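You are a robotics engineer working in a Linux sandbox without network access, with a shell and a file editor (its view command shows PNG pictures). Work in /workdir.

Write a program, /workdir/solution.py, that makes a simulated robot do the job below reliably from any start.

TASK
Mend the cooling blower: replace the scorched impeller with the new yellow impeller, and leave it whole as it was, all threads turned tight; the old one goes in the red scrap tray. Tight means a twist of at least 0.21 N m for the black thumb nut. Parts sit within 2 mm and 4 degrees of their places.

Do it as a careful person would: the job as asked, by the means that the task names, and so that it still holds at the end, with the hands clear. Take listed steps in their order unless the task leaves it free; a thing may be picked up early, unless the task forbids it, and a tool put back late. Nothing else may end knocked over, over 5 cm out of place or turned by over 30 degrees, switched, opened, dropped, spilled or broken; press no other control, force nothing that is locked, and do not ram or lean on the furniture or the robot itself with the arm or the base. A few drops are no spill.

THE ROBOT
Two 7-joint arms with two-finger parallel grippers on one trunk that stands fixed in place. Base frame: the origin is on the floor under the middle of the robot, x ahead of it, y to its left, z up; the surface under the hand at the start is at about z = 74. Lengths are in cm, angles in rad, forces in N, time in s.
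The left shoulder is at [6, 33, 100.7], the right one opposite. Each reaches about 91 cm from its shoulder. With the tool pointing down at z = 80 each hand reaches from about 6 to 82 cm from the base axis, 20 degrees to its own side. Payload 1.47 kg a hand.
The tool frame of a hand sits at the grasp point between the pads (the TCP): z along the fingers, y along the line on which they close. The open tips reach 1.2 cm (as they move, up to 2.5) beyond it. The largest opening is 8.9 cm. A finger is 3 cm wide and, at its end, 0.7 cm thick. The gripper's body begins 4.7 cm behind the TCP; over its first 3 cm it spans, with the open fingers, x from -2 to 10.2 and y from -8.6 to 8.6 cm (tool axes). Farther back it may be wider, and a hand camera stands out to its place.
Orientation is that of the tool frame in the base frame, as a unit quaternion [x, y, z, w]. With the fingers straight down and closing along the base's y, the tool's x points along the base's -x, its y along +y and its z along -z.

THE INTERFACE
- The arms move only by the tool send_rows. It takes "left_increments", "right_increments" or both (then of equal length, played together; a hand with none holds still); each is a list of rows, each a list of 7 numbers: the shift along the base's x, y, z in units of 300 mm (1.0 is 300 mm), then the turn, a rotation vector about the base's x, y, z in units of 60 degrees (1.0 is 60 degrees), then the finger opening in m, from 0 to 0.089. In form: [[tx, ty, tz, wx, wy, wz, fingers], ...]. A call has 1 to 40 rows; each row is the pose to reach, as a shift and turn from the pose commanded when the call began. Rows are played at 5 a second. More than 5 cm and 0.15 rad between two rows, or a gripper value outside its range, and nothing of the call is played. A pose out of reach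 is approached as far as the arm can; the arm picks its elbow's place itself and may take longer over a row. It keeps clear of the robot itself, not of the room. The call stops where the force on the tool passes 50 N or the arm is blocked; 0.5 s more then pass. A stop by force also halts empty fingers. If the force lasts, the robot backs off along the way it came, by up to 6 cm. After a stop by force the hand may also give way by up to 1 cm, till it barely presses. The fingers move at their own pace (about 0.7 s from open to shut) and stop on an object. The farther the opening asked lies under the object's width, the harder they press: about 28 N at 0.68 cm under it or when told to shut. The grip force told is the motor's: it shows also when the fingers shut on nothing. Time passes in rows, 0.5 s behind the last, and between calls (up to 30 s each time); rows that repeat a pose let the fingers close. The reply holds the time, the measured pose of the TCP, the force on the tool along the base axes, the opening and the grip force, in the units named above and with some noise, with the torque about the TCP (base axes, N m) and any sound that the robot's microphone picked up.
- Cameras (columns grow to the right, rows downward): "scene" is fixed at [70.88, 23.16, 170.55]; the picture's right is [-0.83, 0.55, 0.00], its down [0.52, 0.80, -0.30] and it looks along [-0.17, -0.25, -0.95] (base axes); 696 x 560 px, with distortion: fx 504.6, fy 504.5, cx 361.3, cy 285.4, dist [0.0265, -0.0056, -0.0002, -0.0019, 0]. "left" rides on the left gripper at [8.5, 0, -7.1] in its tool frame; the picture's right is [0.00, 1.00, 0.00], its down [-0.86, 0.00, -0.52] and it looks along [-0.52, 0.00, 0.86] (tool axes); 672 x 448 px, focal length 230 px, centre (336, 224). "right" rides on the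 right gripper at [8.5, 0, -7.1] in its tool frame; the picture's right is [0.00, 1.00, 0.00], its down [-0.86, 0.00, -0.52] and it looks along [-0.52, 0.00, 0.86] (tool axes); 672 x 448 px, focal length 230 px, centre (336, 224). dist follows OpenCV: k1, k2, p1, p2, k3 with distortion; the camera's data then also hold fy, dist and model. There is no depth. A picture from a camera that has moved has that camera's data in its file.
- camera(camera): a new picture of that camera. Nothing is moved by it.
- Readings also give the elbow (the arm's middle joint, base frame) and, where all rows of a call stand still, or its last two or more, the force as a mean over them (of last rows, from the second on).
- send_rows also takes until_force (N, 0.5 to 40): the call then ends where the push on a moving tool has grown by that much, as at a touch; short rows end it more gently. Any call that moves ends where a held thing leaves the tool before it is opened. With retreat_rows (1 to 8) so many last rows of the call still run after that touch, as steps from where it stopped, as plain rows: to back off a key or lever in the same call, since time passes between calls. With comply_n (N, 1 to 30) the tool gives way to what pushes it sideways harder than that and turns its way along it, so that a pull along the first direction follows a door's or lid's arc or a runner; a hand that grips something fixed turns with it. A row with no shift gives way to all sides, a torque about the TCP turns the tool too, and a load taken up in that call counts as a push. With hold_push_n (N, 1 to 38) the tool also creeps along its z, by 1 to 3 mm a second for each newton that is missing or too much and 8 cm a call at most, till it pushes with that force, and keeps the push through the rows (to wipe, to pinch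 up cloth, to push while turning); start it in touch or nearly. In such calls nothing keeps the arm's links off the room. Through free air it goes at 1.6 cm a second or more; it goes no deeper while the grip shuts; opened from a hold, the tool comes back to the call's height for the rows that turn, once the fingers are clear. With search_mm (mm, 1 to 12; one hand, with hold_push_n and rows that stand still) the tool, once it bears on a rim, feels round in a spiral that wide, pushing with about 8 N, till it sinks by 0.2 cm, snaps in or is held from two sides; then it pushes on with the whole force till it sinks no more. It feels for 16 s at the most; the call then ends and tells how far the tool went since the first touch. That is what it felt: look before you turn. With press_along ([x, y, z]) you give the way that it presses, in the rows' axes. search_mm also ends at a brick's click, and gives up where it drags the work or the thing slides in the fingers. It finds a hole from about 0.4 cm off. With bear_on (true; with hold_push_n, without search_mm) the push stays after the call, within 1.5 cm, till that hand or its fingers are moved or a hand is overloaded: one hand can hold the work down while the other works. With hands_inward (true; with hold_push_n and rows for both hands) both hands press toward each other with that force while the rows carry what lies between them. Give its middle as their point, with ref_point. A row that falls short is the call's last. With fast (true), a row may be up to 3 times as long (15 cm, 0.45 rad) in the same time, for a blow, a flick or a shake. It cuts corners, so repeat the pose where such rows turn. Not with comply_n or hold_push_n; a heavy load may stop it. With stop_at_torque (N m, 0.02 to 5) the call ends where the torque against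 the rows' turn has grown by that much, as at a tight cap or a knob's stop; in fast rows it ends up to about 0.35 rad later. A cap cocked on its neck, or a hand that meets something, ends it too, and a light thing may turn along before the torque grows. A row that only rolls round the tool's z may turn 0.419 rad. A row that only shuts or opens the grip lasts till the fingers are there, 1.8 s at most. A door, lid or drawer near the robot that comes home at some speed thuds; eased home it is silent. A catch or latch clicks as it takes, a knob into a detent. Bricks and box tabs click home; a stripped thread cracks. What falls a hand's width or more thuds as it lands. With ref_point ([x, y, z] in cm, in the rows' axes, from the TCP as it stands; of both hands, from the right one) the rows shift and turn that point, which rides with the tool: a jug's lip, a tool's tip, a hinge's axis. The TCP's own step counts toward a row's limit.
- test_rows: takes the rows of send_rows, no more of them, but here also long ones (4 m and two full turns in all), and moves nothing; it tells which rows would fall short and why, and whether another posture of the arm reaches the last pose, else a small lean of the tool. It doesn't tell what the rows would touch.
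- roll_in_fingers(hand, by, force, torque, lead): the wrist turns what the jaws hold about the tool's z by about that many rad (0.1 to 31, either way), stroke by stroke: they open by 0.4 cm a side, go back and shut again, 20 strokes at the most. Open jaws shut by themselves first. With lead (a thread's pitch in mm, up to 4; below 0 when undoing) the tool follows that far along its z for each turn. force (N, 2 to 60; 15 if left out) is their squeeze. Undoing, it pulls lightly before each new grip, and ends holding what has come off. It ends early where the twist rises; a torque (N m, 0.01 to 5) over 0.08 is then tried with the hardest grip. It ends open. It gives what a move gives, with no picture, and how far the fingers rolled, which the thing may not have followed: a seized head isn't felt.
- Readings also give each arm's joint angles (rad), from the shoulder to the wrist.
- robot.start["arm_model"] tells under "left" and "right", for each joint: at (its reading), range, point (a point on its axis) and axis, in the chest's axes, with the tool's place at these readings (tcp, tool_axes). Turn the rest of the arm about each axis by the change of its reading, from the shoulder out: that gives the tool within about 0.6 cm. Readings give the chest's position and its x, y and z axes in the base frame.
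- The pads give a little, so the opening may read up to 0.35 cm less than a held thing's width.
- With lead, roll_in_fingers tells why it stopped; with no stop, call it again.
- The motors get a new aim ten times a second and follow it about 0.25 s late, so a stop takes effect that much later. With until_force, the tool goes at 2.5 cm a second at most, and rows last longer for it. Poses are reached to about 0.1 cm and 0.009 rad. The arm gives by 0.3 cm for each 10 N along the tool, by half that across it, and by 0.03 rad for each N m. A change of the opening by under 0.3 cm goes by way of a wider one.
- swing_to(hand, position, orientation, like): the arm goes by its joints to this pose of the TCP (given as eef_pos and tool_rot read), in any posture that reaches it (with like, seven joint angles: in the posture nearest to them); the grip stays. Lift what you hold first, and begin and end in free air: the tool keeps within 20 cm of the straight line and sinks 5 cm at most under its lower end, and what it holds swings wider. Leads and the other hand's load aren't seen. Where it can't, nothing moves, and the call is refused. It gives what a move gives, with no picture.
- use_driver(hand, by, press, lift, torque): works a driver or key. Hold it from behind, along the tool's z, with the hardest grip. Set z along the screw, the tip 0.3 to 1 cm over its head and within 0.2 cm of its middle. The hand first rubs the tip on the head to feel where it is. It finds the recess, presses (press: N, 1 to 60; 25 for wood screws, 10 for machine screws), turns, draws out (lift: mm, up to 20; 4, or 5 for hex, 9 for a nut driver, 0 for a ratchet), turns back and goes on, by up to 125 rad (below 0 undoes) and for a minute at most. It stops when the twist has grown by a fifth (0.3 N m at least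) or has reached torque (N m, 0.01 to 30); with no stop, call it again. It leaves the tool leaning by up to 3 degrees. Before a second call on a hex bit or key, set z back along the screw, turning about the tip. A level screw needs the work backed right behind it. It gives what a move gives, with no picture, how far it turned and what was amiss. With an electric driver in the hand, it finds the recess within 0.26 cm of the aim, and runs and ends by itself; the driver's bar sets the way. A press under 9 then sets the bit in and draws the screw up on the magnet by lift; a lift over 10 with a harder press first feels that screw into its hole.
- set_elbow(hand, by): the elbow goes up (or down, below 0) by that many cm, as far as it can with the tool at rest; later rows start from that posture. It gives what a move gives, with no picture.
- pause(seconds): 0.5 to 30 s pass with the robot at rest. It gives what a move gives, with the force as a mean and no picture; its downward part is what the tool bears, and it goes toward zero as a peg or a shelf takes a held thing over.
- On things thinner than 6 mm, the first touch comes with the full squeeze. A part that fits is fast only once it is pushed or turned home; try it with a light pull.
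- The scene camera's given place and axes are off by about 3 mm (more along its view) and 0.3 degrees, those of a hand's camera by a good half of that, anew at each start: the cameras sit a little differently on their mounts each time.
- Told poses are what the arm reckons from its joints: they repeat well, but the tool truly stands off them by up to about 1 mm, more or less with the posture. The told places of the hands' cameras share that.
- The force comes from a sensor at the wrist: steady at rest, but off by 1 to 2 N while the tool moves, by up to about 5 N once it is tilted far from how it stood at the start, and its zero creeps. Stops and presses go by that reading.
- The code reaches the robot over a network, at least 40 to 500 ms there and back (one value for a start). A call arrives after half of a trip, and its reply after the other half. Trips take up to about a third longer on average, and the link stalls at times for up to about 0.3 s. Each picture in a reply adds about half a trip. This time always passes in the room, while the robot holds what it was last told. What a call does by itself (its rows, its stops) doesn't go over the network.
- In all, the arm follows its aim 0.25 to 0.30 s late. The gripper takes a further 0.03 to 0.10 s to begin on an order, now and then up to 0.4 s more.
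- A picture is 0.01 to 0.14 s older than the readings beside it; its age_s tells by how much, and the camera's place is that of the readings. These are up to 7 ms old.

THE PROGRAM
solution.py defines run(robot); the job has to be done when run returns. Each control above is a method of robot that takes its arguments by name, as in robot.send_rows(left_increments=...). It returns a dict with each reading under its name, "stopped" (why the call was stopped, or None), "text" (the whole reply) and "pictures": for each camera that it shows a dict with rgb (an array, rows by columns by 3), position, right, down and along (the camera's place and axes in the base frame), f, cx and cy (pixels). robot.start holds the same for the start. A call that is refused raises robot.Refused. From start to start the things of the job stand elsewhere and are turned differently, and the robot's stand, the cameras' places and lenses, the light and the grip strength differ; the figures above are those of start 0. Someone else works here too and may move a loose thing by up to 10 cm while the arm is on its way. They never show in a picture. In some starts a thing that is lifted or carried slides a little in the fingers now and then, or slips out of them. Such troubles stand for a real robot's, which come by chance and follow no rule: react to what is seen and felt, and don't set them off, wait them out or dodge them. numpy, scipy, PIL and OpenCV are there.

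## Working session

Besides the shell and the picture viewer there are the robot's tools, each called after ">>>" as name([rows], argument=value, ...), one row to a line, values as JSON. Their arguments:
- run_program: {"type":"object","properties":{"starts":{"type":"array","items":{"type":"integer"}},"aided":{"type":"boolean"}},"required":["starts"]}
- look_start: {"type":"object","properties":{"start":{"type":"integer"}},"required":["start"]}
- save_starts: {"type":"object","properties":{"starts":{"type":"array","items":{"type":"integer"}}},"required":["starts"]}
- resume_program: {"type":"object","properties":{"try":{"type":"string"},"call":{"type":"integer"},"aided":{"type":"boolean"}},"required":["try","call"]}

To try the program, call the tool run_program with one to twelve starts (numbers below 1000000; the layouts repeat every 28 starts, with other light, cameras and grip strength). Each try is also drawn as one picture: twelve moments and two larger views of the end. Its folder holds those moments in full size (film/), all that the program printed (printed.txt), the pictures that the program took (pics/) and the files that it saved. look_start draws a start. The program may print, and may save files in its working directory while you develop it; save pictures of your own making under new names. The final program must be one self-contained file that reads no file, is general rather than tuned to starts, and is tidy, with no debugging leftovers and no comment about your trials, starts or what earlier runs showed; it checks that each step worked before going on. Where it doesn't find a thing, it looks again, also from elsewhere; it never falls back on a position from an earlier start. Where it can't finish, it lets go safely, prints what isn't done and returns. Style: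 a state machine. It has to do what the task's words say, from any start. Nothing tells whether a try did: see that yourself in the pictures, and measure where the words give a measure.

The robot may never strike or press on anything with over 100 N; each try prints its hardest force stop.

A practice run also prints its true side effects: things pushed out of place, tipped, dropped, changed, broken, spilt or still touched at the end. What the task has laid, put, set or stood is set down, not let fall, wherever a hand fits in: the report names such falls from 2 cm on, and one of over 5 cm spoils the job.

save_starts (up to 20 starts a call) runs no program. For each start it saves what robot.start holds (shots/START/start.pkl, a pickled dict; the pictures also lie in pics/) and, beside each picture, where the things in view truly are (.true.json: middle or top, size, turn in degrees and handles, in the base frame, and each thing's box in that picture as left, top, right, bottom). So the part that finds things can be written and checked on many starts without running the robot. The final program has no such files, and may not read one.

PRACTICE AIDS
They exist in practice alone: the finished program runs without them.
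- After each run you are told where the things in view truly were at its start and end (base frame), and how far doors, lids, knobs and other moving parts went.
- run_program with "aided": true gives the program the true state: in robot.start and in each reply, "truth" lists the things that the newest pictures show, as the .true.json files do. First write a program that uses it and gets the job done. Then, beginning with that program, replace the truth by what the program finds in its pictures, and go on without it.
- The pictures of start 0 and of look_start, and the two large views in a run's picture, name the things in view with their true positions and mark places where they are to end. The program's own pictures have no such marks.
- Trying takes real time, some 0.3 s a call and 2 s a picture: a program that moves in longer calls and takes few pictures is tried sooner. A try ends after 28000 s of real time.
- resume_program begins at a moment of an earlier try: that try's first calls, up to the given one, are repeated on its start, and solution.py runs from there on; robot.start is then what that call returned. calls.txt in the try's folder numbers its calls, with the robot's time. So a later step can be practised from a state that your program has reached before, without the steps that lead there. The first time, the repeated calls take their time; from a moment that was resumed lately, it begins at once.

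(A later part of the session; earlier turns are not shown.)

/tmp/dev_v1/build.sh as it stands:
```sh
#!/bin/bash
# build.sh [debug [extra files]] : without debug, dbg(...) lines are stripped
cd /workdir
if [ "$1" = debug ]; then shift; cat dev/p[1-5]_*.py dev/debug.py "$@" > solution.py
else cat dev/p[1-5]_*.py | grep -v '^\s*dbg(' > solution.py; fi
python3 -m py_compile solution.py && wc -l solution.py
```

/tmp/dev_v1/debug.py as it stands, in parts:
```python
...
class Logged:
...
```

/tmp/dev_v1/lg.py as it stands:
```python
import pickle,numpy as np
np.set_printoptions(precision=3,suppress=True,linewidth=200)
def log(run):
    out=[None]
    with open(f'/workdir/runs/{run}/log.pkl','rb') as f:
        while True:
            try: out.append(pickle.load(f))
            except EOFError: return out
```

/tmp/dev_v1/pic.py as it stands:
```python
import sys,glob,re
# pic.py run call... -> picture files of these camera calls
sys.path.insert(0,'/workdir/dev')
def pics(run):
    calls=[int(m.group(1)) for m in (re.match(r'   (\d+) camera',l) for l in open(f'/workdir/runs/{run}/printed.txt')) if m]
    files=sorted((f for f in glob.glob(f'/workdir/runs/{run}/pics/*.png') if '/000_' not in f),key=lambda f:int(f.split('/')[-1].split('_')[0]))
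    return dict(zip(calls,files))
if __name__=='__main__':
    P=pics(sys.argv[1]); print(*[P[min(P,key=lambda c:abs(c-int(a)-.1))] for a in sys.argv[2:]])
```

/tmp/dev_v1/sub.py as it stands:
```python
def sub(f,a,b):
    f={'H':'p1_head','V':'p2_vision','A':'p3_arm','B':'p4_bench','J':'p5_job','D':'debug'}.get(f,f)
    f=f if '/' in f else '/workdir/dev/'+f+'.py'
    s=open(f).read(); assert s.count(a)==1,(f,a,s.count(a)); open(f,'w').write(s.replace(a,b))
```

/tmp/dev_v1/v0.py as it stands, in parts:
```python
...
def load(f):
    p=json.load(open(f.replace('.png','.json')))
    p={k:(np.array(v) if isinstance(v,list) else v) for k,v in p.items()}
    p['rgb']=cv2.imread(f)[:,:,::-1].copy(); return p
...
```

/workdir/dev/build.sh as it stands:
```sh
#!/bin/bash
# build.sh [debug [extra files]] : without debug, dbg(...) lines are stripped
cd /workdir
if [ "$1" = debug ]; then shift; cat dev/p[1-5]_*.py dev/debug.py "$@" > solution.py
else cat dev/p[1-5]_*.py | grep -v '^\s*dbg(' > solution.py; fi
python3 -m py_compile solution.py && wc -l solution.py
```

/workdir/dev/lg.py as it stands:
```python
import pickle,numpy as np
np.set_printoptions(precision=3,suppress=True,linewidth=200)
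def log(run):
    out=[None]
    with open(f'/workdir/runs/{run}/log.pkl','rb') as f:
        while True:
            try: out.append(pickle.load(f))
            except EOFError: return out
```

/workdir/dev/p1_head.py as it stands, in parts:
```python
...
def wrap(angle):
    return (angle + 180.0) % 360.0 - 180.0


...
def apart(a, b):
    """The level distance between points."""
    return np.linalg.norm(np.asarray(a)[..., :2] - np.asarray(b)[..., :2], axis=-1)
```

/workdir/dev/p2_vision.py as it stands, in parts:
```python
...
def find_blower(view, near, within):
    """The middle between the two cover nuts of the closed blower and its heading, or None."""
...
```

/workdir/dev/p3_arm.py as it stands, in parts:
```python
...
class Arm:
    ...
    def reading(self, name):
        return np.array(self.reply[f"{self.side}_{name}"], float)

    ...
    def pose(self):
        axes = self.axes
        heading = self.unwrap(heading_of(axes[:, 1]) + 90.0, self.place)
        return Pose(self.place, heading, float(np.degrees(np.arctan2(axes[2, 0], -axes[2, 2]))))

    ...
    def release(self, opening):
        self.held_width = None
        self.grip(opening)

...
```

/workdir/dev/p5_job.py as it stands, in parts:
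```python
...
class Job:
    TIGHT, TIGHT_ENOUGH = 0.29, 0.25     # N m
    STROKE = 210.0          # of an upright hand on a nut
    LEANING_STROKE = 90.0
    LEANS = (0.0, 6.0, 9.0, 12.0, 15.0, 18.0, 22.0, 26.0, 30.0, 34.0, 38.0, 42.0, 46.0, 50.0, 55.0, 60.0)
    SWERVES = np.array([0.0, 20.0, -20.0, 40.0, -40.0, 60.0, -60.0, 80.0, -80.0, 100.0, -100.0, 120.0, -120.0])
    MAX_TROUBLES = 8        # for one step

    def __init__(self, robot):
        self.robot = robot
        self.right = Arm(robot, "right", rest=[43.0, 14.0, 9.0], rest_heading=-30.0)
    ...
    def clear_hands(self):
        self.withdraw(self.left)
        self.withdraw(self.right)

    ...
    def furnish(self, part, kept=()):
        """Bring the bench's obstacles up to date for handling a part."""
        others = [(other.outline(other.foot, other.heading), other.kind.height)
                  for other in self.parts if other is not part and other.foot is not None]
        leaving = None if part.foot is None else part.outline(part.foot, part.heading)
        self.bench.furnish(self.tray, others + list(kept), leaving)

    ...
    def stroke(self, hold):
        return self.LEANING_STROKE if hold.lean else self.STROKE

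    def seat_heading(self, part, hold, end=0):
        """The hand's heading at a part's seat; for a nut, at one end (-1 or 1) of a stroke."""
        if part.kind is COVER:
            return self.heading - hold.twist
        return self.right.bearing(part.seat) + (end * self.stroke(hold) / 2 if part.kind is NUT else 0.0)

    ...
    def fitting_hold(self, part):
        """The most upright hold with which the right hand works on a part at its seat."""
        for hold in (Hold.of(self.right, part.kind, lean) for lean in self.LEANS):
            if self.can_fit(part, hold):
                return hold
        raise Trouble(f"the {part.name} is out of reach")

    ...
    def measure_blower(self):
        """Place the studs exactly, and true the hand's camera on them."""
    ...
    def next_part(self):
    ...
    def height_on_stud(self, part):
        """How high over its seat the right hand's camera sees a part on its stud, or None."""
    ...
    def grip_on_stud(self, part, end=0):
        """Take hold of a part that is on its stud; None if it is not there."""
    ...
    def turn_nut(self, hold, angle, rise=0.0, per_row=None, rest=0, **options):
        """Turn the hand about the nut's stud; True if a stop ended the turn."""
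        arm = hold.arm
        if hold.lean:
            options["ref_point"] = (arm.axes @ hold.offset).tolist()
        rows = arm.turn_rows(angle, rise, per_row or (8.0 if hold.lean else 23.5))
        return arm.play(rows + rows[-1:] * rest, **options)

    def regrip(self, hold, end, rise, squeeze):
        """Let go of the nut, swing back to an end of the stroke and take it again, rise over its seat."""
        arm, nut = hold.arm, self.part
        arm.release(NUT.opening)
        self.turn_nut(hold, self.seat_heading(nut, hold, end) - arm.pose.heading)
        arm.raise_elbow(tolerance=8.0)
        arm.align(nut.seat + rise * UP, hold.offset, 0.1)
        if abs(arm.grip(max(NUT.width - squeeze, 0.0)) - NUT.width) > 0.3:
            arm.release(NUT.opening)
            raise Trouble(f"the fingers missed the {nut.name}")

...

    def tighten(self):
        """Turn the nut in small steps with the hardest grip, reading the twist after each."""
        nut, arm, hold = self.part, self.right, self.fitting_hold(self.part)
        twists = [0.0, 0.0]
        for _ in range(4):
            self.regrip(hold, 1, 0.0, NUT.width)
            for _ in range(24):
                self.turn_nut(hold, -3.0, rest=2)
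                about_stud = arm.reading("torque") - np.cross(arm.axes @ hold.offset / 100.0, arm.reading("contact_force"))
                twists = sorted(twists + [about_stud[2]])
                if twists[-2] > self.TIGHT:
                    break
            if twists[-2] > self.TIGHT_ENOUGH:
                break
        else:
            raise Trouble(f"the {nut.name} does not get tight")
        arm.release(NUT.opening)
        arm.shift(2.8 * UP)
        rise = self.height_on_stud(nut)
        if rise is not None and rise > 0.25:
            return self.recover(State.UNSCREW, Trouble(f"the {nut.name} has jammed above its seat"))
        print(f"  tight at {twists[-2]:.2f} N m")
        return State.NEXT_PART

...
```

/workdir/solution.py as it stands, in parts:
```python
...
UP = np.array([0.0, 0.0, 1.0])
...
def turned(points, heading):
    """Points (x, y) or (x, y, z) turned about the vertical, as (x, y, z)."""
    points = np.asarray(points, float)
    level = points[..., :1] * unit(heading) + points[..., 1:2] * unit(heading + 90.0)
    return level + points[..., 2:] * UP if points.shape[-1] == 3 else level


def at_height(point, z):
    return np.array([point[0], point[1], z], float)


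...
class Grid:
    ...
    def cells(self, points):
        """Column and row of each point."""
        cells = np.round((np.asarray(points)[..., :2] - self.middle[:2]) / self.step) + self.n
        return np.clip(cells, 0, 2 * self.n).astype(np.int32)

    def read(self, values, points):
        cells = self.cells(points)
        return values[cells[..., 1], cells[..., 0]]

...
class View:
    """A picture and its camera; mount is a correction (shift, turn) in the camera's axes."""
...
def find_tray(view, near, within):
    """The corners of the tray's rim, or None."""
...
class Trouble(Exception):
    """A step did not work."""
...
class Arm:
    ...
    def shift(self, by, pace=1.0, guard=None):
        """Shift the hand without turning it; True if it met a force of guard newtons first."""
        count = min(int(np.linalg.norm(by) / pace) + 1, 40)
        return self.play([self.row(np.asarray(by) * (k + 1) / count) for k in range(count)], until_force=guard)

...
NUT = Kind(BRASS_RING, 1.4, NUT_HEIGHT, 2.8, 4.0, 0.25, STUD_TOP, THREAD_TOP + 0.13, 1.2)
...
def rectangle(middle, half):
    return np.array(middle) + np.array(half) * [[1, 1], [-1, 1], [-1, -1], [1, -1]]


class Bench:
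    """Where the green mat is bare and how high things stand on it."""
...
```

```bash
cd /workdir; cat > /tmp/t2.py <<'E'
import sys; sys.path.insert(0,'/workdir/dev')
from lg import *
import glob,os
for run in ('010_start8','010_start25','010_start1'):
    L=log(run); seq=[]; out=[]; free=[]
    for e in L[1:]:
        n,a,r=e
        rows=a.get('right_increments')
        if n=='send_rows' and rows and r['right_eef_pos'][2]>95 and r['right_gripper_force']<1: free.append(r['right_torque'])
        if n=='send_rows' and rows and len(rows)==3 and abs(rows[0][5]*60+3)<0.01:
            p=np.array(r['right_eef_pos'])
            nuts=[t for t in r['truth'] if 'thumb' in t['name']]
            t=min(nuts,key=lambda t:np.linalg.norm(np.array(t['centre'])-p))
            seq.append((r['right_torque'][2],t['yaw'],r['right_grip_width'],*r['right_contact_force']))
        elif seq:
            out.append(np.array(seq)); seq=[]
    print(run,'free',np.mean(free,0),np.std(free,0))
    for s in out[:2]+out[-1:]:
        print('  T  ',' '.join('%4d'%round(100*x) for x in s[:,0]))
        print('  yaw',' '.join('%4d'%x for x in s[:,1]))
        print('  w  ',' '.join('%4d'%round(100*x) for x in s[:,2]))
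        print('  Fxy',' '.join('%4.1f'%x for x in np.hypot(s[:,3],s[:,4])))
        print('  Fz ',' '.join('%4.1f'%x for x in s[:,5]))
E
python3 /tmp/t2.py; grep -l "roll_in" runs/*/calls.txt; ls runs/010_start8
```

```text
010_start8 free [ 0.048 -0.03  -0.023] [0.053 0.064 0.017]
  T     12   13   15   22   20    8   19    8    2    3    8    6    9   16   13   16   17    3   10   10   12   16   19   12
  yaw  -43  -46  -48  -50  -51  -52  -53  -53  -53  -53  -53  -53  -53  -54  -54  -54  -54  -55  -55  -55  -55  -55  -56  -56
  w    275  275  273  275  275  275  275  279  279  275  275  273  275  275  279  279  279  275  275  273  275  275  275  279
  Fxy  1.3  0.9  1.8  1.9  1.3  1.6  1.9  1.4  1.6  1.2  1.1  0.8  0.9  1.2  1.8  0.9  1.7  0.8  1.1  1.0  0.8  0.9  0.4  0.9
  Fz   0.8  0.8  1.9  1.6  0.9  1.1  0.6  1.0 -2.0 -1.8 -1.5 -1.8 -0.2 -1.4 -2.4 -1.0  0.1 -1.4 -0.3 -1.3 -0.4 -0.6 -1.0 -0.4
  T     19   14   14   13   13   17   17   24   14   14    6   -2    9   17   21   17   15   11   11    5    8   14   15   12
  yaw  -56  -56  -57  -57  -57  -57  -57  -57  -57  -58  -58  -58  -58  -58  -58  -58  -58  -58  -58  -58  -59  -59  -59  -59
  w    279  279  279  275  275  273  275  275  279  279  279  275  275  275  275  275  279  279  279  275  275  275  275  275
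  Fxy  3.8  2.6  2.9  4.0  4.2  4.8  5.2  1.6  5.5  2.9  1.7  1.7  0.2  0.5  1.9  1.2  0.9  0.4  0.7  0.6  1.2  0.5  0.6  1.0
  Fz   1.0  1.0  0.9  1.0  0.9  1.0  0.9  0.9  0.8  0.8  1.0 -2.1 -2.4 -2.6  0.4 -1.4 -0.1 -1.1 -2.5 -2.9 -3.8 -0.3 -1.1 -0.2
  T     16   19   16   11    0    6   15   17   14   16   13    4   -2   14   16   22   10   10   14    3   -1    9   11   25
  yaw  -78  -78  -78  -78  -78  -78  -78  -79  -79  -79  -79  -79  -79  -79  -79  -80  -80  -80  -80  -80  -80  -80  -80  -80
  w    275  279  279  279  275  275  275  275  275  279  279  275  275  275  275  275  275  279  279  275  275  273  275  275
  Fxy  3.2  3.9  3.5  5.0  4.8  4.3  7.2  5.1  5.9  5.0  5.1  5.5  6.9  3.5  4.8  4.8  5.0  4.9  2.9  5.5  4.9  5.0  3.7  3.1
  Fz   1.0  1.1  1.3  0.7  1.2  1.1  1.3  1.4  1.3  1.2  1.2  1.3  1.1  1.3  1.3  1.2  1.0  1.1  1.2  1.0  1.3  0.9  1.0  1.2
010_start25 free [-0.009 -0.015 -0.009] [0.024 0.035 0.011]
  T     10   11   15   18   16   14   13    6    8   10   12   16   13   12    8    4   13   15   13   17   17   15    4    3
  yaw  -46  -46  -46  -47  -47  -47  -47  -47  -47  -47  -47  -48  -48  -48  -48  -48  -48  -48  -49  -49  -49  -49  -49  -49
  w    277  277  277  277  277  281  281  277  277  271  277  277  281  281  281  277  277  271  277  277  281  281  281  277
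  Fxy  2.4  3.5  5.2  3.1  3.5  3.1  4.9  5.9  3.0  4.4  3.8  3.1  6.4  6.6  4.8  4.0  3.0  4.2  3.5  4.7  2.8  3.0  2.0  1.8
  Fz  -0.6 -0.8 -0.7 -0.7 -0.8 -0.7 -0.7 -0.7 -0.7 -0.7 -0.7 -0.7 -0.6 -0.7 -0.7 -0.6 -0.7 -0.7 -0.7 -0.7 -0.8 -0.7 -0.6 -0.6
  T     13   10   16   18   18   19   13   11    0    8    8   11   21   15   16   14    6    9   13   18   18   13   12    6
  yaw  -49  -49  -49  -50  -50  -50  -50  -50  -50  -50  -50  -51  -51  -51  -51  -51  -51  -51  -51  -51  -52  -52  -52  -52
  w    281  277  277  277  277  277  281  281  277  277  271  277  277  281  281  281  277  277  271  277  277  281  281  281
  Fxy  2.8  2.4  2.4  3.3  3.0  6.5  4.9  2.8  5.5  4.4  4.5  3.1  3.8  4.7  3.1  3.4  4.5  3.9  4.0  4.5  5.2  4.0  2.6  0.8
  Fz  -0.7 -0.6 -0.6 -0.7 -0.4 -0.6 -0.7 -0.6 -0.7 -0.7 -0.8 -0.7 -0.6 -0.6 -0.7 -0.5 -0.6 -0.6 -0.6 -0.6 -0.8 -0.5  0.0 -0.6
  T     20   16   13   10    9   14   23   20   21   16   11   12   12    9   20   24   22   13   17   19   15   16   29   16
  yaw  -56  -56  -56  -56  -56  -56  -56  -56  -57  -57  -57  -57  -57  -57  -57  -57  -57  -57  -57  -57  -57  -57  -58  -58
  w    277  281  281  281  277  277  277  277  277  281  281  277  277  277  277  277  281  281  281  277  277  271  277  277
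  Fxy  1.7  0.3  1.6  0.3  1.2  1.6  0.4  0.4  0.4  1.9  2.8  1.4  1.2  1.3  1.0  0.5  0.5  1.1  0.9  0.7  0.6  1.4  0.5  1.0
  Fz  -0.3 -0.3 -2.4 -1.9 -3.7 -3.7 -3.2 -2.5 -2.6 -4.7 -4.1 -4.1 -3.7 -4.2 -2.4 -2.8 -3.0 -4.2 -2.9 -2.2 -2.5 -3.2 -2.4 -3.3
010_start1 free [-0.066 -0.02  -0.018] [0.043 0.031 0.011]
  T      8   11   16   19   30   32
  yaw  -36  -39  -42  -45  -48  -49
  w    276  276  276  276  276  276
  Fxy  1.3  2.8  1.8  0.4  1.3  1.4
  Fz   0.6 -0.2 -1.8 -0.8 -0.7  0.7
  T     10   13   17   22   13   25   26   20   18   14    7    8   12   21   23   20   10   14    8   10   12   21   32   18
  yaw  -46  -47  -48  -50  -51  -53  -54  -54  -54  -54  -54  -55  -55  -55  -55  -55  -56  -56  -56  -56  -56  -57  -57  -57
  w    276  276  276  272  276  276  276  279  279  279  276  276  272  276  276  279  279  279  276  276  272  276  276  276
  Fxy  1.3  1.2  1.6  1.2  0.5  1.2  1.1  2.5  0.9  1.7  1.8  2.2  0.9  1.6  1.0  1.7  0.9  1.0  0.6  1.3  1.0  1.0  0.2  0.9
  Fz   0.2  1.2  0.6  1.0  0.4  0.6  1.3  0.3  0.0 -1.9 -2.2 -2.8 -3.1  0.1 -0.3 -1.1 -0.4 -2.7 -1.9 -3.0 -0.4 -0.2  0.6  0.4
  T     11   20   21   19   22   12    3   19   14   26   15   17   11   18    5   12   18   19   31   26   23    8    6    9
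  yaw  -56  -56  -57  -57  -57  -57  -57  -58  -58  -58  -58  -59  -59  -59  -59  -59  -59  -59  -60  -60  -60  -60  -60  -60
  w    276  276  276  279  279  279  276  276  276  276  276  279  279  276  276  276  276  276  276  279  279  276  276  276
  Fxy  2.3  4.0  4.6  3.9  5.2  5.9  4.1  3.5  3.0  3.7  4.8  5.0  4.3  3.0  1.8  0.9  1.1  0.7  1.6  1.1  1.6  1.0  0.4  1.5
  Fz   0.9  0.4  0.2  0.4  0.2  0.6  0.4  0.1  0.3  0.4  0.6  0.4 -3.1 -1.7 -2.7 -2.0 -3.0 -2.8 -4.9 -3.1 -2.6 -3.4 -3.8 -4.3
runs/003_start0/calls.txt
runs/004_start0/calls.txt
runs/005_start0/calls.txt
runs/006_start0/calls.txt
calls.txt
film
film.png
log.pkl
pics
printed.txt
solution.py
```

```bash
cd /workdir; for r in 003 004 005 006; do echo == $r; grep -i "roll" runs/${r}_start0/calls.txt | tail -4 | cut -c1-250; grep -i -E "rolled|twist" runs/${r}_start0/printed.txt | tail -5 | cut -c1-400; done; python3 - <<'E'
import sys; sys.path.insert(0,'/workdir/dev')
from lg import *
for run in ('010_start8','010_start25','010_start1','010_start12','010_start21'):
    L=log(run)
    first=next(r for n,a,r in L[1:] if sum('thumb' in t['name'] for t in r.get('truth',[]))==3)
    print(run,[(t['centre'],t['yaw']) for t in first['truth'] if 'thumb' in t['name']])
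    print('   end',[(t['centre'],t['yaw']) for t in L[-1][2]['truth'] if 'thumb' in t['name']])
    for i,e in enumerate(L):
        if not e: continue
        n,a,r=e
        if a.get('stop_at_torque') and r['stopped']:
            p=np.array(r['right_eef_pos']); t=min([t for t in r['truth'] if 'thumb' in t['name']],key=lambda t:np.linalg.norm(np.array(t['centre'])-p))
            print('   ',i,t['yaw'],t['centre'][2],r['right_torque'][2],r['right_gripper_force'],r['stopped'][:110])
E
```

```text
== 003
43 81.2 s roll_in_fingers
45 116.7 s roll_in_fingers
47 180.6 s roll_in_fingers
     ['fingers rolled: -3.142', 'strokes: 3']
     ['fingers rolled: -6.283', 'strokes: 4']
     ['fingers rolled: -14.835', 'strokes: 6']
== 004
67 340.6 s roll_in_fingers
68 404.6 s roll_in_fingers
69 464.7 s roll_in_fingers
101 522.4 s roll_in_fingers
     ['fingers rolled: -15.708', 'strokes: 6']
     ['stops so far: 1', 'fingers rolled: -15.01', 'strokes: 6']
     ['stops so far: 1', 'fingers rolled: -12.566', 'strokes: 5']
     ['stops so far: 1', 'fingers rolled: -12.392', 'strokes: 5']
     ['stops so far: 1', 'fingers rolled: -3.002', 'strokes: 3']
== 005
67 340.6 s roll_in_fingers
68 404.6 s roll_in_fingers
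69 464.7 s roll_in_fingers
101 522.4 s roll_in_fingers
== 006
68 404.6 s roll_in_fingers
69 464.7 s roll_in_fingers
101 522.4 s roll_in_fingers
299 838.6 s roll_in_fingers
     ['fingers rolled: 6.004', 'strokes: 7']
010_start8 [([61.5, -8.0, 82.9], -180.0), ([68.3, -8.0, 82.5], -180.0), ([54.7, -8.0, 82.5], -180.0)]
   end [([61.5, -8.0, 82.9], -69.0), ([68.3, -8.0, 82.5], -72.0), ([54.7, -8.0, 82.5], -80.0)]
    391 -41.0 82.9 -0.08 11.6 stopped in row 5 (right hand): the torque grew by the amount asked; the commanded pose is now the measured one
    514 -64.0 82.9 -0.09 11.5 stopped in row 3 (right hand): the torque grew by the amount asked; the commanded pose is now the measured one
    689 -46.0 82.5 -0.12 12.1 stopped in row 3 (right hand): the torque grew by the amount asked; the commanded pose is now the measured one
    815 -64.0 82.5 -0.09 11.1 stopped in row 2 (right hand): the torque grew by the amount asked; the commanded pose is now the measured one
    936 -70.0 82.5 -0.11 12.3 stopped in row 9 (right hand): the torque grew by the amount asked; the commanded pose is now the measured one
    1062 -67.0 82.5 -0.14 11.7 stopped in row 8 (right hand): the torque grew by the amount asked; the commanded pose is now the measured one
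010_start25 [([61.5, -8.0, 82.9], -180.0), ([68.3, -8.0, 82.5], -180.0), ([54.7, -8.0, 82.5], -180.0)]
   end [([61.5, -8.0, 82.9], -62.0), ([68.3, -8.0, 82.5], -57.0), ([54.7, -8.0, 82.5], -58.0)]
    419 -46.0 82.9 -0.04 5.7 stopped in row 6 (right hand): the torque grew by the amount asked; the commanded pose is now the measured one
    680 -61.0 82.9 -0.05 6.5 stopped in row 3 (right hand): the torque grew by the amount asked; the commanded pose is now the measured one
    789 -32.0 82.5 -0.04 6.5 stopped in row 6 (right hand): the torque grew by the amount asked; the commanded pose is now the measured one
    913 -38.0 82.5 -0.02 5.9 stopped in row 6 (right hand): the torque grew by the amount asked; the commanded pose is now the measured one
010_start1 [([61.5, -3.0, 82.9], 180.0), ([68.3, -3.0, 82.5], 180.0), ([54.7, -3.0, 82.5], 180.0)]
   end [([61.5, -3.0, 82.9], -49.0), ([68.3, -3.0, 82.5], -57.0), ([54.7, -3.0, 82.5], -60.0)]
    406 -34.0 82.9 -0.07 8.3 stopped in row 5 (right hand): the torque grew by the amount asked; the commanded pose is now the measured one
    508 -44.0 82.5 -0.07 8.1 stopped in row 3 (right hand): the torque grew by the amount asked; the commanded pose is now the measured one
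    604 -20.0 82.5 -0.06 8.0 stopped in row 5 (right hand): the torque grew by the amount asked; the commanded pose is now the measured one
010_start12 [([61.5, -3.0, 82.9], -180.0), ([68.3, -3.0, 82.5], -180.0), ([54.7, -3.0, 82.5], -180.0)]
   end [([61.5, -3.0, 82.9], -60.0), ([68.3, -3.0, 82.5], -62.0), ([54.7, -3.0, 82.5], -58.0)]
    365 -31.0 82.9 -0.05 7.8 stopped in row 5 (right hand): the torque grew by the amount asked; the commanded pose is now the measured one
    487 -33.0 82.5 0.01 7.3 stopped in row 5 (right hand): the torque grew by the amount asked; the commanded pose is now the measured one
    583 -39.0 82.5 -0.12 8.6 stopped in row 5 (right hand): the torque grew by the amount asked; the commanded pose is now the measured one
010_start21 [([66.5, -13.0, 82.9], 180.0), ([73.3, -13.0, 82.5], 180.0), ([59.7, -13.0, 82.5], 180.0)]
   end [([66.5, -13.0, 82.9], -70.0), ([73.3, -13.0, 82.5], 158.0), ([59.7, -13.0, 82.5], -59.0)]
    412 -55.0 82.9 -0.01 10.1 stopped in row 9 (right hand): the torque grew by the amount asked; the commanded pose is now the measured one
    590 179.0 82.5 -0.06 8.0 stopped in row 3 (right hand): the torque grew by the amount asked; the commanded pose is now the measured one
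    740 -38.0 82.5 0.0 9.4 stopped in row 7 (right hand): the torque grew by the amount asked; the commanded pose is now the measured one
```

```bash
cd /workdir; python3 - <<'E'
import sys,glob,os; sys.path.insert(0,'/workdir/dev')
from lg import *
for d in sorted(glob.glob('runs/0*/log.pkl')):
    run=d.split('/')[1]; L=log(run)
    try:
        last=[r for n,a,r in L[1:] if sum('thumb' in t['name'] for t in r.get('truth',[]))==3][-1]
        print(run,[(t['centre'][2],t['yaw']) for t in last['truth'] if 'thumb' in t['name']])
    except Exception as e: print(run,e)
L=log('010_start21')
from scipy.spatial.transform import Rotation as R
for rng in (range(340,413),range(500,600)):
  for i in rng:
    n,a,r=L[i]
    rows=a.get('right_increments')
    if not rows or abs(rows[-1][5])<0.1 or r['right_gripper_force']<2: continue
    p=np.array(r['right_eef_pos']); t=min([t for t in r['truth'] if 'thumb' in t['name']],key=lambda t:np.linalg.norm(np.array(t['centre'])-p))
    print(i,round(rows[-1][5]*60),t['centre'],t['yaw'],t['tilt'],r['right_torque'][2],'push' if 'hold_push_n' in a else '',end=' | ')
  print()
print(L[-1][2]['truth'][2])
E
```

```text
009_start0 [(82.9, -49.0), (82.5, -54.0), (82.5, -60.0)]
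009_start11 [(82.9, -45.0), (82.5, -56.0), (82.5, -53.0)]
009_start13 [(82.9, -51.0), (82.5, 136.0), (82.5, -64.0)]
009_start2 [(82.9, -48.0), (74.7, -142.0), (74.7, 176.0)]
009_start25 [(74.7, -117.0), (74.7, -147.0), (74.7, 175.0)]
009_start27 [(82.9, -64.0), (82.5, -124.0), (82.5, -54.0)]
009_start5 [(82.9, -49.0), (82.5, -54.0), (82.5, -59.0)]
009_start8 [(82.9, -52.0), (74.7, -145.0), (74.7, -123.0)]
010_start1 [(82.9, -49.0), (82.5, -57.0), (82.5, -60.0)]
010_start10 [(74.7, -137.0), (74.7, -53.0), (74.7, -116.0)]
010_start12 [(82.9, -60.0), (82.5, -62.0), (82.5, -58.0)]
010_start15 [(82.9, -53.0), (82.5, -56.0), (82.5, -76.0)]
010_start2 [(82.9, -51.0), (82.5, -56.0), (82.5, -56.0)]
010_start21 [(82.9, -70.0), (82.5, 158.0), (82.5, -59.0)]
010_start22 [(74.7, -124.0), (74.7, -123.0), (74.7, 177.0)]
010_start25 [(82.9, -62.0), (82.5, -57.0), (82.5, -58.0)]
010_start26 [(82.9, -52.0), (82.5, -61.0), (82.5, -54.0)]
010_start4 [(74.7, 180.0), (74.7, -139.0), (74.7, 158.0)]
010_start7 [(74.7, 174.0), (74.7, -117.0), (74.7, 175.0)]
010_start8 [(82.9, -69.0), (82.5, -72.0), (82.5, -80.0)]
362 95 [66.5, -12.9, 85.6] -36.0 3 0.01  | 370 -210 [66.5, -13.0, 83.6] 114.0 0 0.03 push | 376 -210 [66.5, -13.0, 83.6] -96.0 0 0.03  | 380 -210 [66.5, -13.0, 83.5] 54.0 0 0.03  | 384 -210 [66.5, -13.0, 83.4] -157.0 0 0.03  | 388 -210 [66.5, -13.0, 83.3] -6.0 0 0.02  | 392 -210 [66.5, -13.0, 83.3] 144.0 0 0.03  | 396 -210 [66.5, -13.0, 83.2] -66.0 0 0.02  | 400 -210 [66.5, -13.0, 83.1] 84.0 0 0.01  | 404 -210 [66.5, -13.0, 83.0] -124.0 0 0.02  | 408 -210 [66.5, -13.0, 83.0] 26.0 0 -0.02  | 412 -210 [66.5, -13.0, 82.9] -55.0 0 -0.01  | 
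503 -90 [73.3, -13.0, 83.2] -174.0 0 0.03  | 507 -90 [73.3, -13.0, 83.1] 97.0 0 0.02  | 511 -90 [73.3, -13.0, 83.1] 6.0 0 0.01  | 515 -90 [73.3, -13.0, 83.1] -84.0 0 0.0  | 519 -90 [73.3, -13.0, 83.0] -174.0 0 0.0  | 523 -90 [73.3, -13.0, 83.0] 96.0 0 0.02  | 527 -90 [73.3, -13.0, 83.0] 6.0 0 0.01  | 531 -90 [73.3, -13.0, 83.0] -84.0 0 0.01  | 535 -90 [73.3, -13.0, 82.9] -173.0 0 0.01  | 539 -90 [73.3, -13.0, 82.9] 97.0 0 0.02  | 543 -90 [73.3, -13.0, 82.9] 7.0 0 0.02  | 547 -90 [73.3, -13.0, 82.8] -83.0 0 0.0  | 552 -90 [73.3, -13.0, 82.8] -173.0 0 0.0  | 556 -90 [73.3, -13.0, 82.8] 96.0 0 0.01  | 560 -90 [73.3, -13.0, 82.7] 6.0 0 0.01  | 564 -90 [73.3, -13.0, 82.7] -84.0 0 0.0  | 568 -90 [73.3, -13.0, 82.7] -175.0 0 0.01  | 572 -90 [73.3, -13.0, 82.6] 96.0 0 0.0  | 578 -90 [73.3, -13.0, 82.6] 5.0 0 0.01  | 582 -90 [73.3, -13.0, 82.6] -85.0 0 0.0  | 586 -90 [73.3, -13.0, 82.5] -173.0 0 0.05  | 590 -90 [73.3, -13.0, 82.5] 179.0 0 -0.06  | 
{'name': 'black thumb nut', 'centre': [66.5, -13.0, 82.9], 'size': [2.8, 2.8, 1.5], 'yaw': -70.0, 'tilt': 0, 'foot_top_z': [82.2, 83.7]}
```

```bash
cd /workdir
cat > dev/x_tight.py <<'E'

def run(robot):
    R=Logged(robot); j=Job(R); j.find_blower(); j.measure_blower(); j.next_part()
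    arm=j.right; nut=j.part
    def yaw():
        t=min([t for t in arm.reply['truth'] if 'thumb' in t['name']],key=lambda t:apart(t['centre'],nut.seat)); return wrap(180-t['yaw'])
    out=[]
    hold=j.grip_on_stud(nut,0)
    T=[]
    for _ in range(10):
        j.turn_nut(hold,2.0,rest=2); T.append((yaw(),arm.reading('torque')[2]))
    out.append(f"grip {arm.reading('gripper_force')} undo {T}")
    for per in (2.0,5.0):
        res=[]
        for thr in (0.15,0.2,0.25,0.3,0.35):
            j.regrip(hold,0,0.0,2.8); j.turn_nut(hold,60+yaw(),per_row=8.0)
            j.regrip(hold,0.5,0.0,2.8); h=arm.pose.heading; y0=yaw()
            s=j.turn_nut(hold,-78.0 if per<3 else -150.0,per_row=per,stop_at_torque=thr)
            res.append((thr,s,y0,round(h-arm.pose.heading),yaw()))
        out.append(f"per {per} {res}")
    for thr in (0.21,0.25,0.3):
        j.regrip(hold,0,0.0,2.8); j.turn_nut(hold,60+yaw(),per_row=8.0)
        j.regrip(hold,0.5,0.0,0.6)
        arm.reply=R.roll_in_fingers(hand='right',by=3.0,torque=thr,lead=1.25)
        out.append(f"roll {thr} {yaw()} {arm.reply['stopped']} {[x for x in arm.reply['text'].splitlines() if 'roll' in x or 'strokes' in x]}")
    arm.release(4.0); res=[]
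    for thr in (0.02,0.03,0.05,0.08):
        j.turn_nut(hold,j.seat_heading(nut,hold,0.5)-arm.pose.heading)
        res.append((thr,j.turn_nut(hold,-90.0,per_row=3.0,stop_at_torque=thr)))
    out.append(f"free {res}")
    j.clear_hands()
    open('out.txt','w').write("\n".join(out)+"\n")
    print(" "*4200)
E
dev/build.sh debug dev/x_tight.py
```

```text
1379 solution.py
```

>>> run_program(starts=[25,8,12], aided=true)

```text
start 25: the program ran to its end; ended at 381 s after 161 calls; force stops 0; side effects: none; picture: runs/011_start25/film.png
truly, at the start (base frame, cm): yellow impeller middle [83.9, -0.3, 75.6], turned -1.0 degrees; blower cover middle [61.5, -8.0, 82.9], turned 180.0 degrees; black thumb nut middle [61.5, -8.0, 82.9], turned -180.0 degrees; black thumb nut middle [68.3, -8.0, 82.5], turned -180.0 degrees; black thumb nut middle [54.7, -8.0, 82.5], turned -180.0 degrees; scorched impeller middle [61.5, -8.0, 80.6], turned -180.0 degrees; scrap tray top [43.8, -6.5, 74.4], turned 180.0 degrees; leaflet middle [63.5, -33.1, 87.3], turned -175.0 degrees; red scrap tray middle [43.8, -6.5, 75.8], turned 180.0 degrees
truly, at the end (base frame, cm): yellow impeller middle [83.9, -0.3, 75.6], turned -1.0 degrees; blower cover middle [61.5, -8.1, 82.9], turned 180.0 degrees; black thumb nut middle [61.5, -8.0, 82.9], turned -180.0 degrees; black thumb nut middle [68.3, -8.0, 82.5], turned -180.0 degrees; black thumb nut middle [54.7, -8.0, 82.5], turned 162.0 degrees; scorched impeller middle [61.5, -8.0, 80.6], turned -180.0 degrees; scrap tray top [43.8, -6.5, 74.4], turned 180.0 degrees; leaflet middle [63.5, -33.1, 87.3], turned -175.0 degrees; red scrap tray middle [43.8, -6.5, 75.8], turned 180.0 degrees

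start 8: the program ran to its end; ended at 372 s after 162 calls; force stops 0; side effects: none; picture: runs/011_start8/film.png
truly, at the start (base frame, cm): yellow impeller middle [78.5, -13.5, 75.6], turned -176.0 degrees; blower cover middle [61.5, -8.0, 82.9], turned 180.0 degrees; black thumb nut middle [61.5, -8.0, 82.9], turned -180.0 degrees; black thumb nut middle [68.3, -8.0, 82.5], turned -180.0 degrees; black thumb nut middle [54.7, -8.0, 82.5], turned -180.0 degrees; scrap tray top [46.5, -11.4, 74.4], turned 1.0 degrees; leaflet middle [55.4, -30.9, 87.3], turned 177.0 degrees; red scrap tray middle [46.5, -11.4, 75.8], turned 1.0 degrees
truly, at the end (base frame, cm): yellow impeller middle [78.5, -13.5, 75.6], turned -176.0 degrees; blower cover middle [61.5, -8.1, 82.9], turned 180.0 degrees; black thumb nut middle [61.5, -8.0, 82.9], turned -180.0 degrees; black thumb nut middle [68.3, -8.0, 82.5], turned -180.0 degrees; black thumb nut middle [54.7, -8.0, 82.5], turned 153.0 degrees; scorched impeller middle [61.5, -8.0, 80.6], turned -180.0 degrees; scrap tray top [46.5, -11.4, 74.4], turned 1.0 degrees; leaflet middle [55.4, -30.9, 87.3], turned 177.0 degrees; red scrap tray middle [46.5, -11.4, 75.8], turned 1.0 degrees

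start 12: the program ran to its end; ended at 342 s after 166 calls; force stops 0; side effects: none; picture: runs/011_start12/film.png
truly, at the start (base frame, cm): yellow impeller middle [77.3, -4.7, 75.6], turned -100.0 degrees; blower cover middle [61.5, -3.0, 82.9], turned 180.0 degrees; black thumb nut middle [61.5, -3.0, 82.9], turned -180.0 degrees; black thumb nut middle [68.3, -3.0, 82.5], turned -180.0 degrees; black thumb nut middle [54.7, -3.0, 82.5], turned -180.0 degrees; scorched impeller middle [61.5, -3.0, 80.6], turned -180.0 degrees; scrap tray top [46.5, 2.7, 74.4], turned 4.0 degrees; leaflet middle [63.6, -35.4, 87.3], turned -176.0 degrees; red scrap tray middle [46.5, 2.7, 75.8], turned 4.0 degrees
truly, at the end (base frame, cm): yellow impeller middle [77.3, -4.7, 75.6], turned -100.0 degrees; blower cover middle [61.5, -3.1, 82.9], turned 180.0 degrees; black thumb nut middle [61.5, -3.0, 82.9], turned -180.0 degrees; black thumb nut middle [68.3, -3.0, 82.5], turned -180.0 degrees; black thumb nut middle [54.7, -3.0, 82.5], turned 150.0 degrees; scorched impeller middle [61.5, -3.0, 80.6], turned -180.0 degrees; scrap tray top [46.5, 2.7, 74.4], turned 4.0 degrees; leaflet middle [63.6, -35.4, 87.3], turned -176.0 degrees; red scrap tray middle [46.5, 2.7, 75.8], turned 4.0 degrees
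```

```bash
cd /workdir; cat runs/011_*/out.txt | sed 's/np.float64//g'
```

```text
grip 27.9 undo [(-2.0, (-0.05)), (-4.0, (-0.05)), (-6.0, (-0.02)), (-8.0, (-0.02)), (-10.0, (-0.02)), (-12.0, (-0.02)), (-14.0, (-0.01)), (-16.0, (0.0)), (-17.0, (-0.02)), (-20.0, (0.0))]
per 2.0 [(0.15, True, -60.0, 67, 7.0), (0.2, True, -60.0, 74, 14.0), (0.25, False, -60.0, 78, 17.0), (0.3, False, -60.0, 78, 17.0), (0.35, False, -60.0, 78, 17.0)]
per 5.0 [(0.15, True, -60.0, 66, 6.0), (0.2, True, -60.0, 75, 14.0), (0.25, True, -59.0, 77, 18.0), (0.3, True, -59.0, 98, 23.0), (0.35, True, -60.0, 104, 28.0)]
roll 0.21 15.0 the twist at the wrist rose to the torque asked for ['fingers rolled: 1.466', 'strokes: 3']
roll 0.25 19.0 the twist at the wrist rose to the torque asked for ['fingers rolled: 1.466', 'strokes: 3']
roll 0.3 30.0 the twist at the wrist rose to the torque asked for ['fingers rolled: 1.466', 'strokes: 3']
free [(0.02, False), (0.03, False), (0.05, False), (0.08, False)]
grip 20.6 undo [(-2.0, (-0.02)), (-4.0, (-0.02)), (-6.0, (0.0)), (-8.0, (0.01)), (-10.0, (0.0)), (-12.0, (0.0)), (-14.0, (0.0)), (-16.0, (0.01)), (-18.0, (-0.01)), (-20.0, (0.01))]
per 2.0 [(0.15, True, -60.0, 69, 8.0), (0.2, False, -60.0, 78, 10.0), (0.25, False, -59.0, 78, 10.0), (0.3, False, -60.0, 78, 9.0), (0.35, False, -60.0, 78, 10.0)]
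per 5.0 [(0.15, True, -60.0, 69, 8.0), (0.2, True, -60.0, 84, 13.0), (0.25, True, -60.0, 116, 21.0), (0.3, False, -52.0, 150, 22.0), (0.35, False, -53.0, 150, 23.0)]
roll 0.21 22.0 None ['fingers rolled: 3.002', 'strokes: 2']
roll 0.25 20.0 the twist at the wrist rose to the torque asked for ['fingers rolled: 1.71', 'strokes: 3']
roll 0.3 18.0 it turns too hard, or the strokes slip, at about 0.28 N m ['fingers rolled: 1.134', 'strokes: 3', 'stopped: it turns too hard, or the strokes slip, at about 0.28 N m']
free [(0.02, False), (0.03, False), (0.05, False), (0.08, False)]
grip 28.2 undo [(-2.0, (-0.05)), (-4.0, (-0.04)), (-6.0, (-0.01)), (-8.0, (-0.04)), (-10.0, (-0.04)), (-12.0, (-0.02)), (-14.0, (-0.01)), (-16.0, (-0.01)), (-18.0, (-0.01)), (-20.0, (-0.01))]
per 2.0 [(0.15, True, -60.0, 69, 9.0), (0.2, False, -60.0, 78, 11.0), (0.25, False, -60.0, 78, 13.0), (0.3, False, -60.0, 78, 15.0), (0.35, False, -61.0, 78, 11.0)]
per 5.0 [(0.15, True, -60.0, 72, 10.0), (0.2, True, -59.0, 75, 14.0), (0.25, True, -60.0, 88, 19.0), (0.3, True, -59.0, 97, 25.0), (0.35, True, -57.0, 124, 28.0)]
roll 0.21 14.0 the twist at the wrist rose to the torque asked for ['fingers rolled: 1.431', 'strokes: 3']
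roll 0.25 26.0 the twist at the wrist rose to the torque asked for ['fingers rolled: 1.449', 'strokes: 3']
roll 0.3 27.0 the twist at the wrist rose to the torque asked for ['fingers rolled: 1.78', 'strokes: 3']
free [(0.02, False), (0.03, False), (0.05, False), (0.08, False)]
```

```bash
cd /workdir
python3 - <<'E'
import sys; sys.path.insert(0,'dev')
from sub import sub
import re
s=open('dev/p5_job.py').read()
a=s.index('    def tighten(self):'); b=s.index('        arm.release(NUT.opening)\n        arm.shift(2.8 * UP)\n        rise = self.height_on_stud(nut)')
s=s[:a]+'''    def withstands(self, hold, twist):
        """Turn the nut on with the hardest grip; True if its twist rises that high before the pads slip."""
        self.regrip(hold, 1, 0.0, NUT.width)
        return self.turn_nut(hold, -min(self.stroke(hold), 150.0), per_row=5.0, stop_at_torque=twist)

    def tighten(self):
        """Raise the nut's twist step by step, as far as the grip allows."""
        nut, arm, hold = self.part, self.right, self.fitting_hold(self.part)
        reached = None
        for twist in self.TWISTS:
            if not any(self.withstands(hold, twist) for _ in range(3)):
                break
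            reached = twist
        if not reached:
            raise Trouble(f"the {nut.name} does not get tight")
'''+s[b:]
open('dev/p5_job.py','w').write(s)
sub('J','print(f"  tight at {twists[-2]:.2f} N m")','print(f"  tight at {reached:.2f} N m")')
sub('J','    TIGHT, TIGHT_ENOUGH = 0.29, 0.25     # N m\n','    TWISTS = (0.22, 0.28, 0.35)     # N m; the first is tight, the others add a margin\n')
E
cat > /tmp/t3.py <<'E'
import sys; sys.path.insert(0,'/workdir/dev'); sys.path.insert(0,'/workdir')
from solution import *
from v0 import load
from pic import pics
from lg import log
ims=[]
for run in ('010_start10','010_start8'):
    P=pics(run); L=log(run); ks=sorted(P)
    k=[i for i,c in enumerate(ks) if 'scene' in P[c]][1]
    views=[View(load(P[c])) for c in ks[k-2:k+1]]
    T={t['name']:t for t in L[ks[k]][2]['truth']}
    bl=at_height(T['blower cover']['centre'],74)
    b=Bench(views,bl,180.); b.furnish(find_tray(views[0],bl+3.6*UP,35),[])
    h=cv2.applyColorMap((b.heights*9).astype(np.uint8),cv2.COLORMAP_JET)
    lf=T['leaflet']; box=np.array(lf['centre'])+turned(rectangle((0,0),np.array(lf['size'][:2])/2),lf['yaw'])
    cv2.polylines(h,[b.grid.cells(box)],True,(255,255,255),1)
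    h=cv2.resize(h[::-1],(448,448),interpolation=cv2.INTER_NEAREST)
    ims.append(np.hstack([views[0].picture['rgb'][:,:,::-1],h,cv2.resize(views[2].picture['rgb'][:,:,::-1],(557,448))]))
cv2.imwrite('/tmp/a.png',np.vstack(ims))
L=log('010_start10'); prev=None
for i,e in enumerate(L):
    if not e: continue
    lf=[t for t in e[2].get('truth',[]) if t['name']=='leaflet']
    if lf and (lf[0]['centre'],lf[0]['yaw'])!=prev:
        prev=(lf[0]['centre'],lf[0]['yaw']); print(i,prev,e[2].get('right_eef_pos'),e[2].get('right_elbow'),e[2].get('right_joint angles'))
E
dev/build.sh debug; python3 /tmp/t3.py
```

```text
1345 solution.py
1 ([57.8, -25.4, 87.3], -173.0) [34.28, -18.94, 110.57] [-3.91, -36.5, 128.5] [0.368, -0.539, 0.065, 2.14, 0.033, 1.541, -2.717]
304 ([57.9, -26.1, 87.7], -173.0) [81.57, 6.87, 83.12] [33.6, -22.61, 104.3] [0.281, 1.288, 0.456, 0.784, -0.717, 0.426, 0.314]
306 ([57.7, -26.0, 87.3], -171.0) [81.47, 6.98, 83.11] [33.6, -22.6, 104.41] [0.283, 1.286, 0.454, 0.787, -0.719, 0.424, 0.319]
309 ([57.8, -26.2, 87.4], -171.0) [81.49, 6.99, 80.92] [33.7, -22.3, 103.01] [0.293, 1.333, 0.438, 0.759, -0.717, 0.4, 0.319]
310 ([57.8, -26.3, 87.4], -171.0) [81.49, 6.97, 80.9] [33.7, -22.3, 103.01] [0.293, 1.333, 0.438, 0.759, -0.717, 0.4, 0.319]
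312 ([57.7, -26.2, 87.3], -171.0) [81.41, 6.92, 87.37] [33.28, -22.91, 106.87] [0.272, 1.201, 0.466, 0.826, -0.688, 0.475, 0.3]
325 ([57.8, -26.9, 87.7], -171.0) [81.64, 6.88, 83.22] [34.11, -23.4, 103.3] [0.218, 1.342, 0.663, 0.744, -0.97, 0.501, 0.386]
327 ([57.6, -26.8, 87.3], -169.0) [81.48, 6.89, 83.07] [34.1, -23.59, 103.5] [0.215, 1.333, 0.658, 0.763, -0.976, 0.496, 0.398]
332 ([57.6, -26.9, 87.4], -169.0) [81.45, 7.04, 81.3] [34.1, -23.21, 102.29] [0.23, 1.375, 0.644, 0.73, -0.972, 0.475, 0.396]
333 ([57.6, -26.9, 87.3], -169.0) [81.43, 7.06, 81.29] [34.0, -23.2, 102.31] [0.23, 1.375, 0.644, 0.73, -0.974, 0.475, 0.396]
334 ([57.5, -26.9, 87.3], -169.0) [81.44, 7.04, 81.26] [34.11, -23.21, 102.3] [0.23, 1.375, 0.642, 0.73, -0.974, 0.475, 0.396]
370 ([57.5, -27.0, 87.3], -169.0) [81.59, 6.92, 83.05] [34.2, -23.81, 102.9] [0.195, 1.365, 0.745, 0.738, -1.066, 0.525, 0.403]
377 ([57.5, -27.2, 87.3], -169.0) [81.51, 6.91, 81.59] [34.21, -23.62, 102.19] [0.202, 1.388, 0.73, 0.73, -1.068, 0.504, 0.41]
378 ([57.5, -27.1, 87.3], -168.0) [81.55, 6.94, 81.62] [34.19, -23.62, 102.11] [0.204, 1.391, 0.73, 0.724, -1.068, 0.504, 0.408]
380 ([57.5, -27.2, 87.3], -168.0) [81.47, 6.9, 87.4] [34.0, -24.19, 105.51] [0.182, 1.278, 0.75, 0.782, -1.026, 0.571, 0.393]
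```

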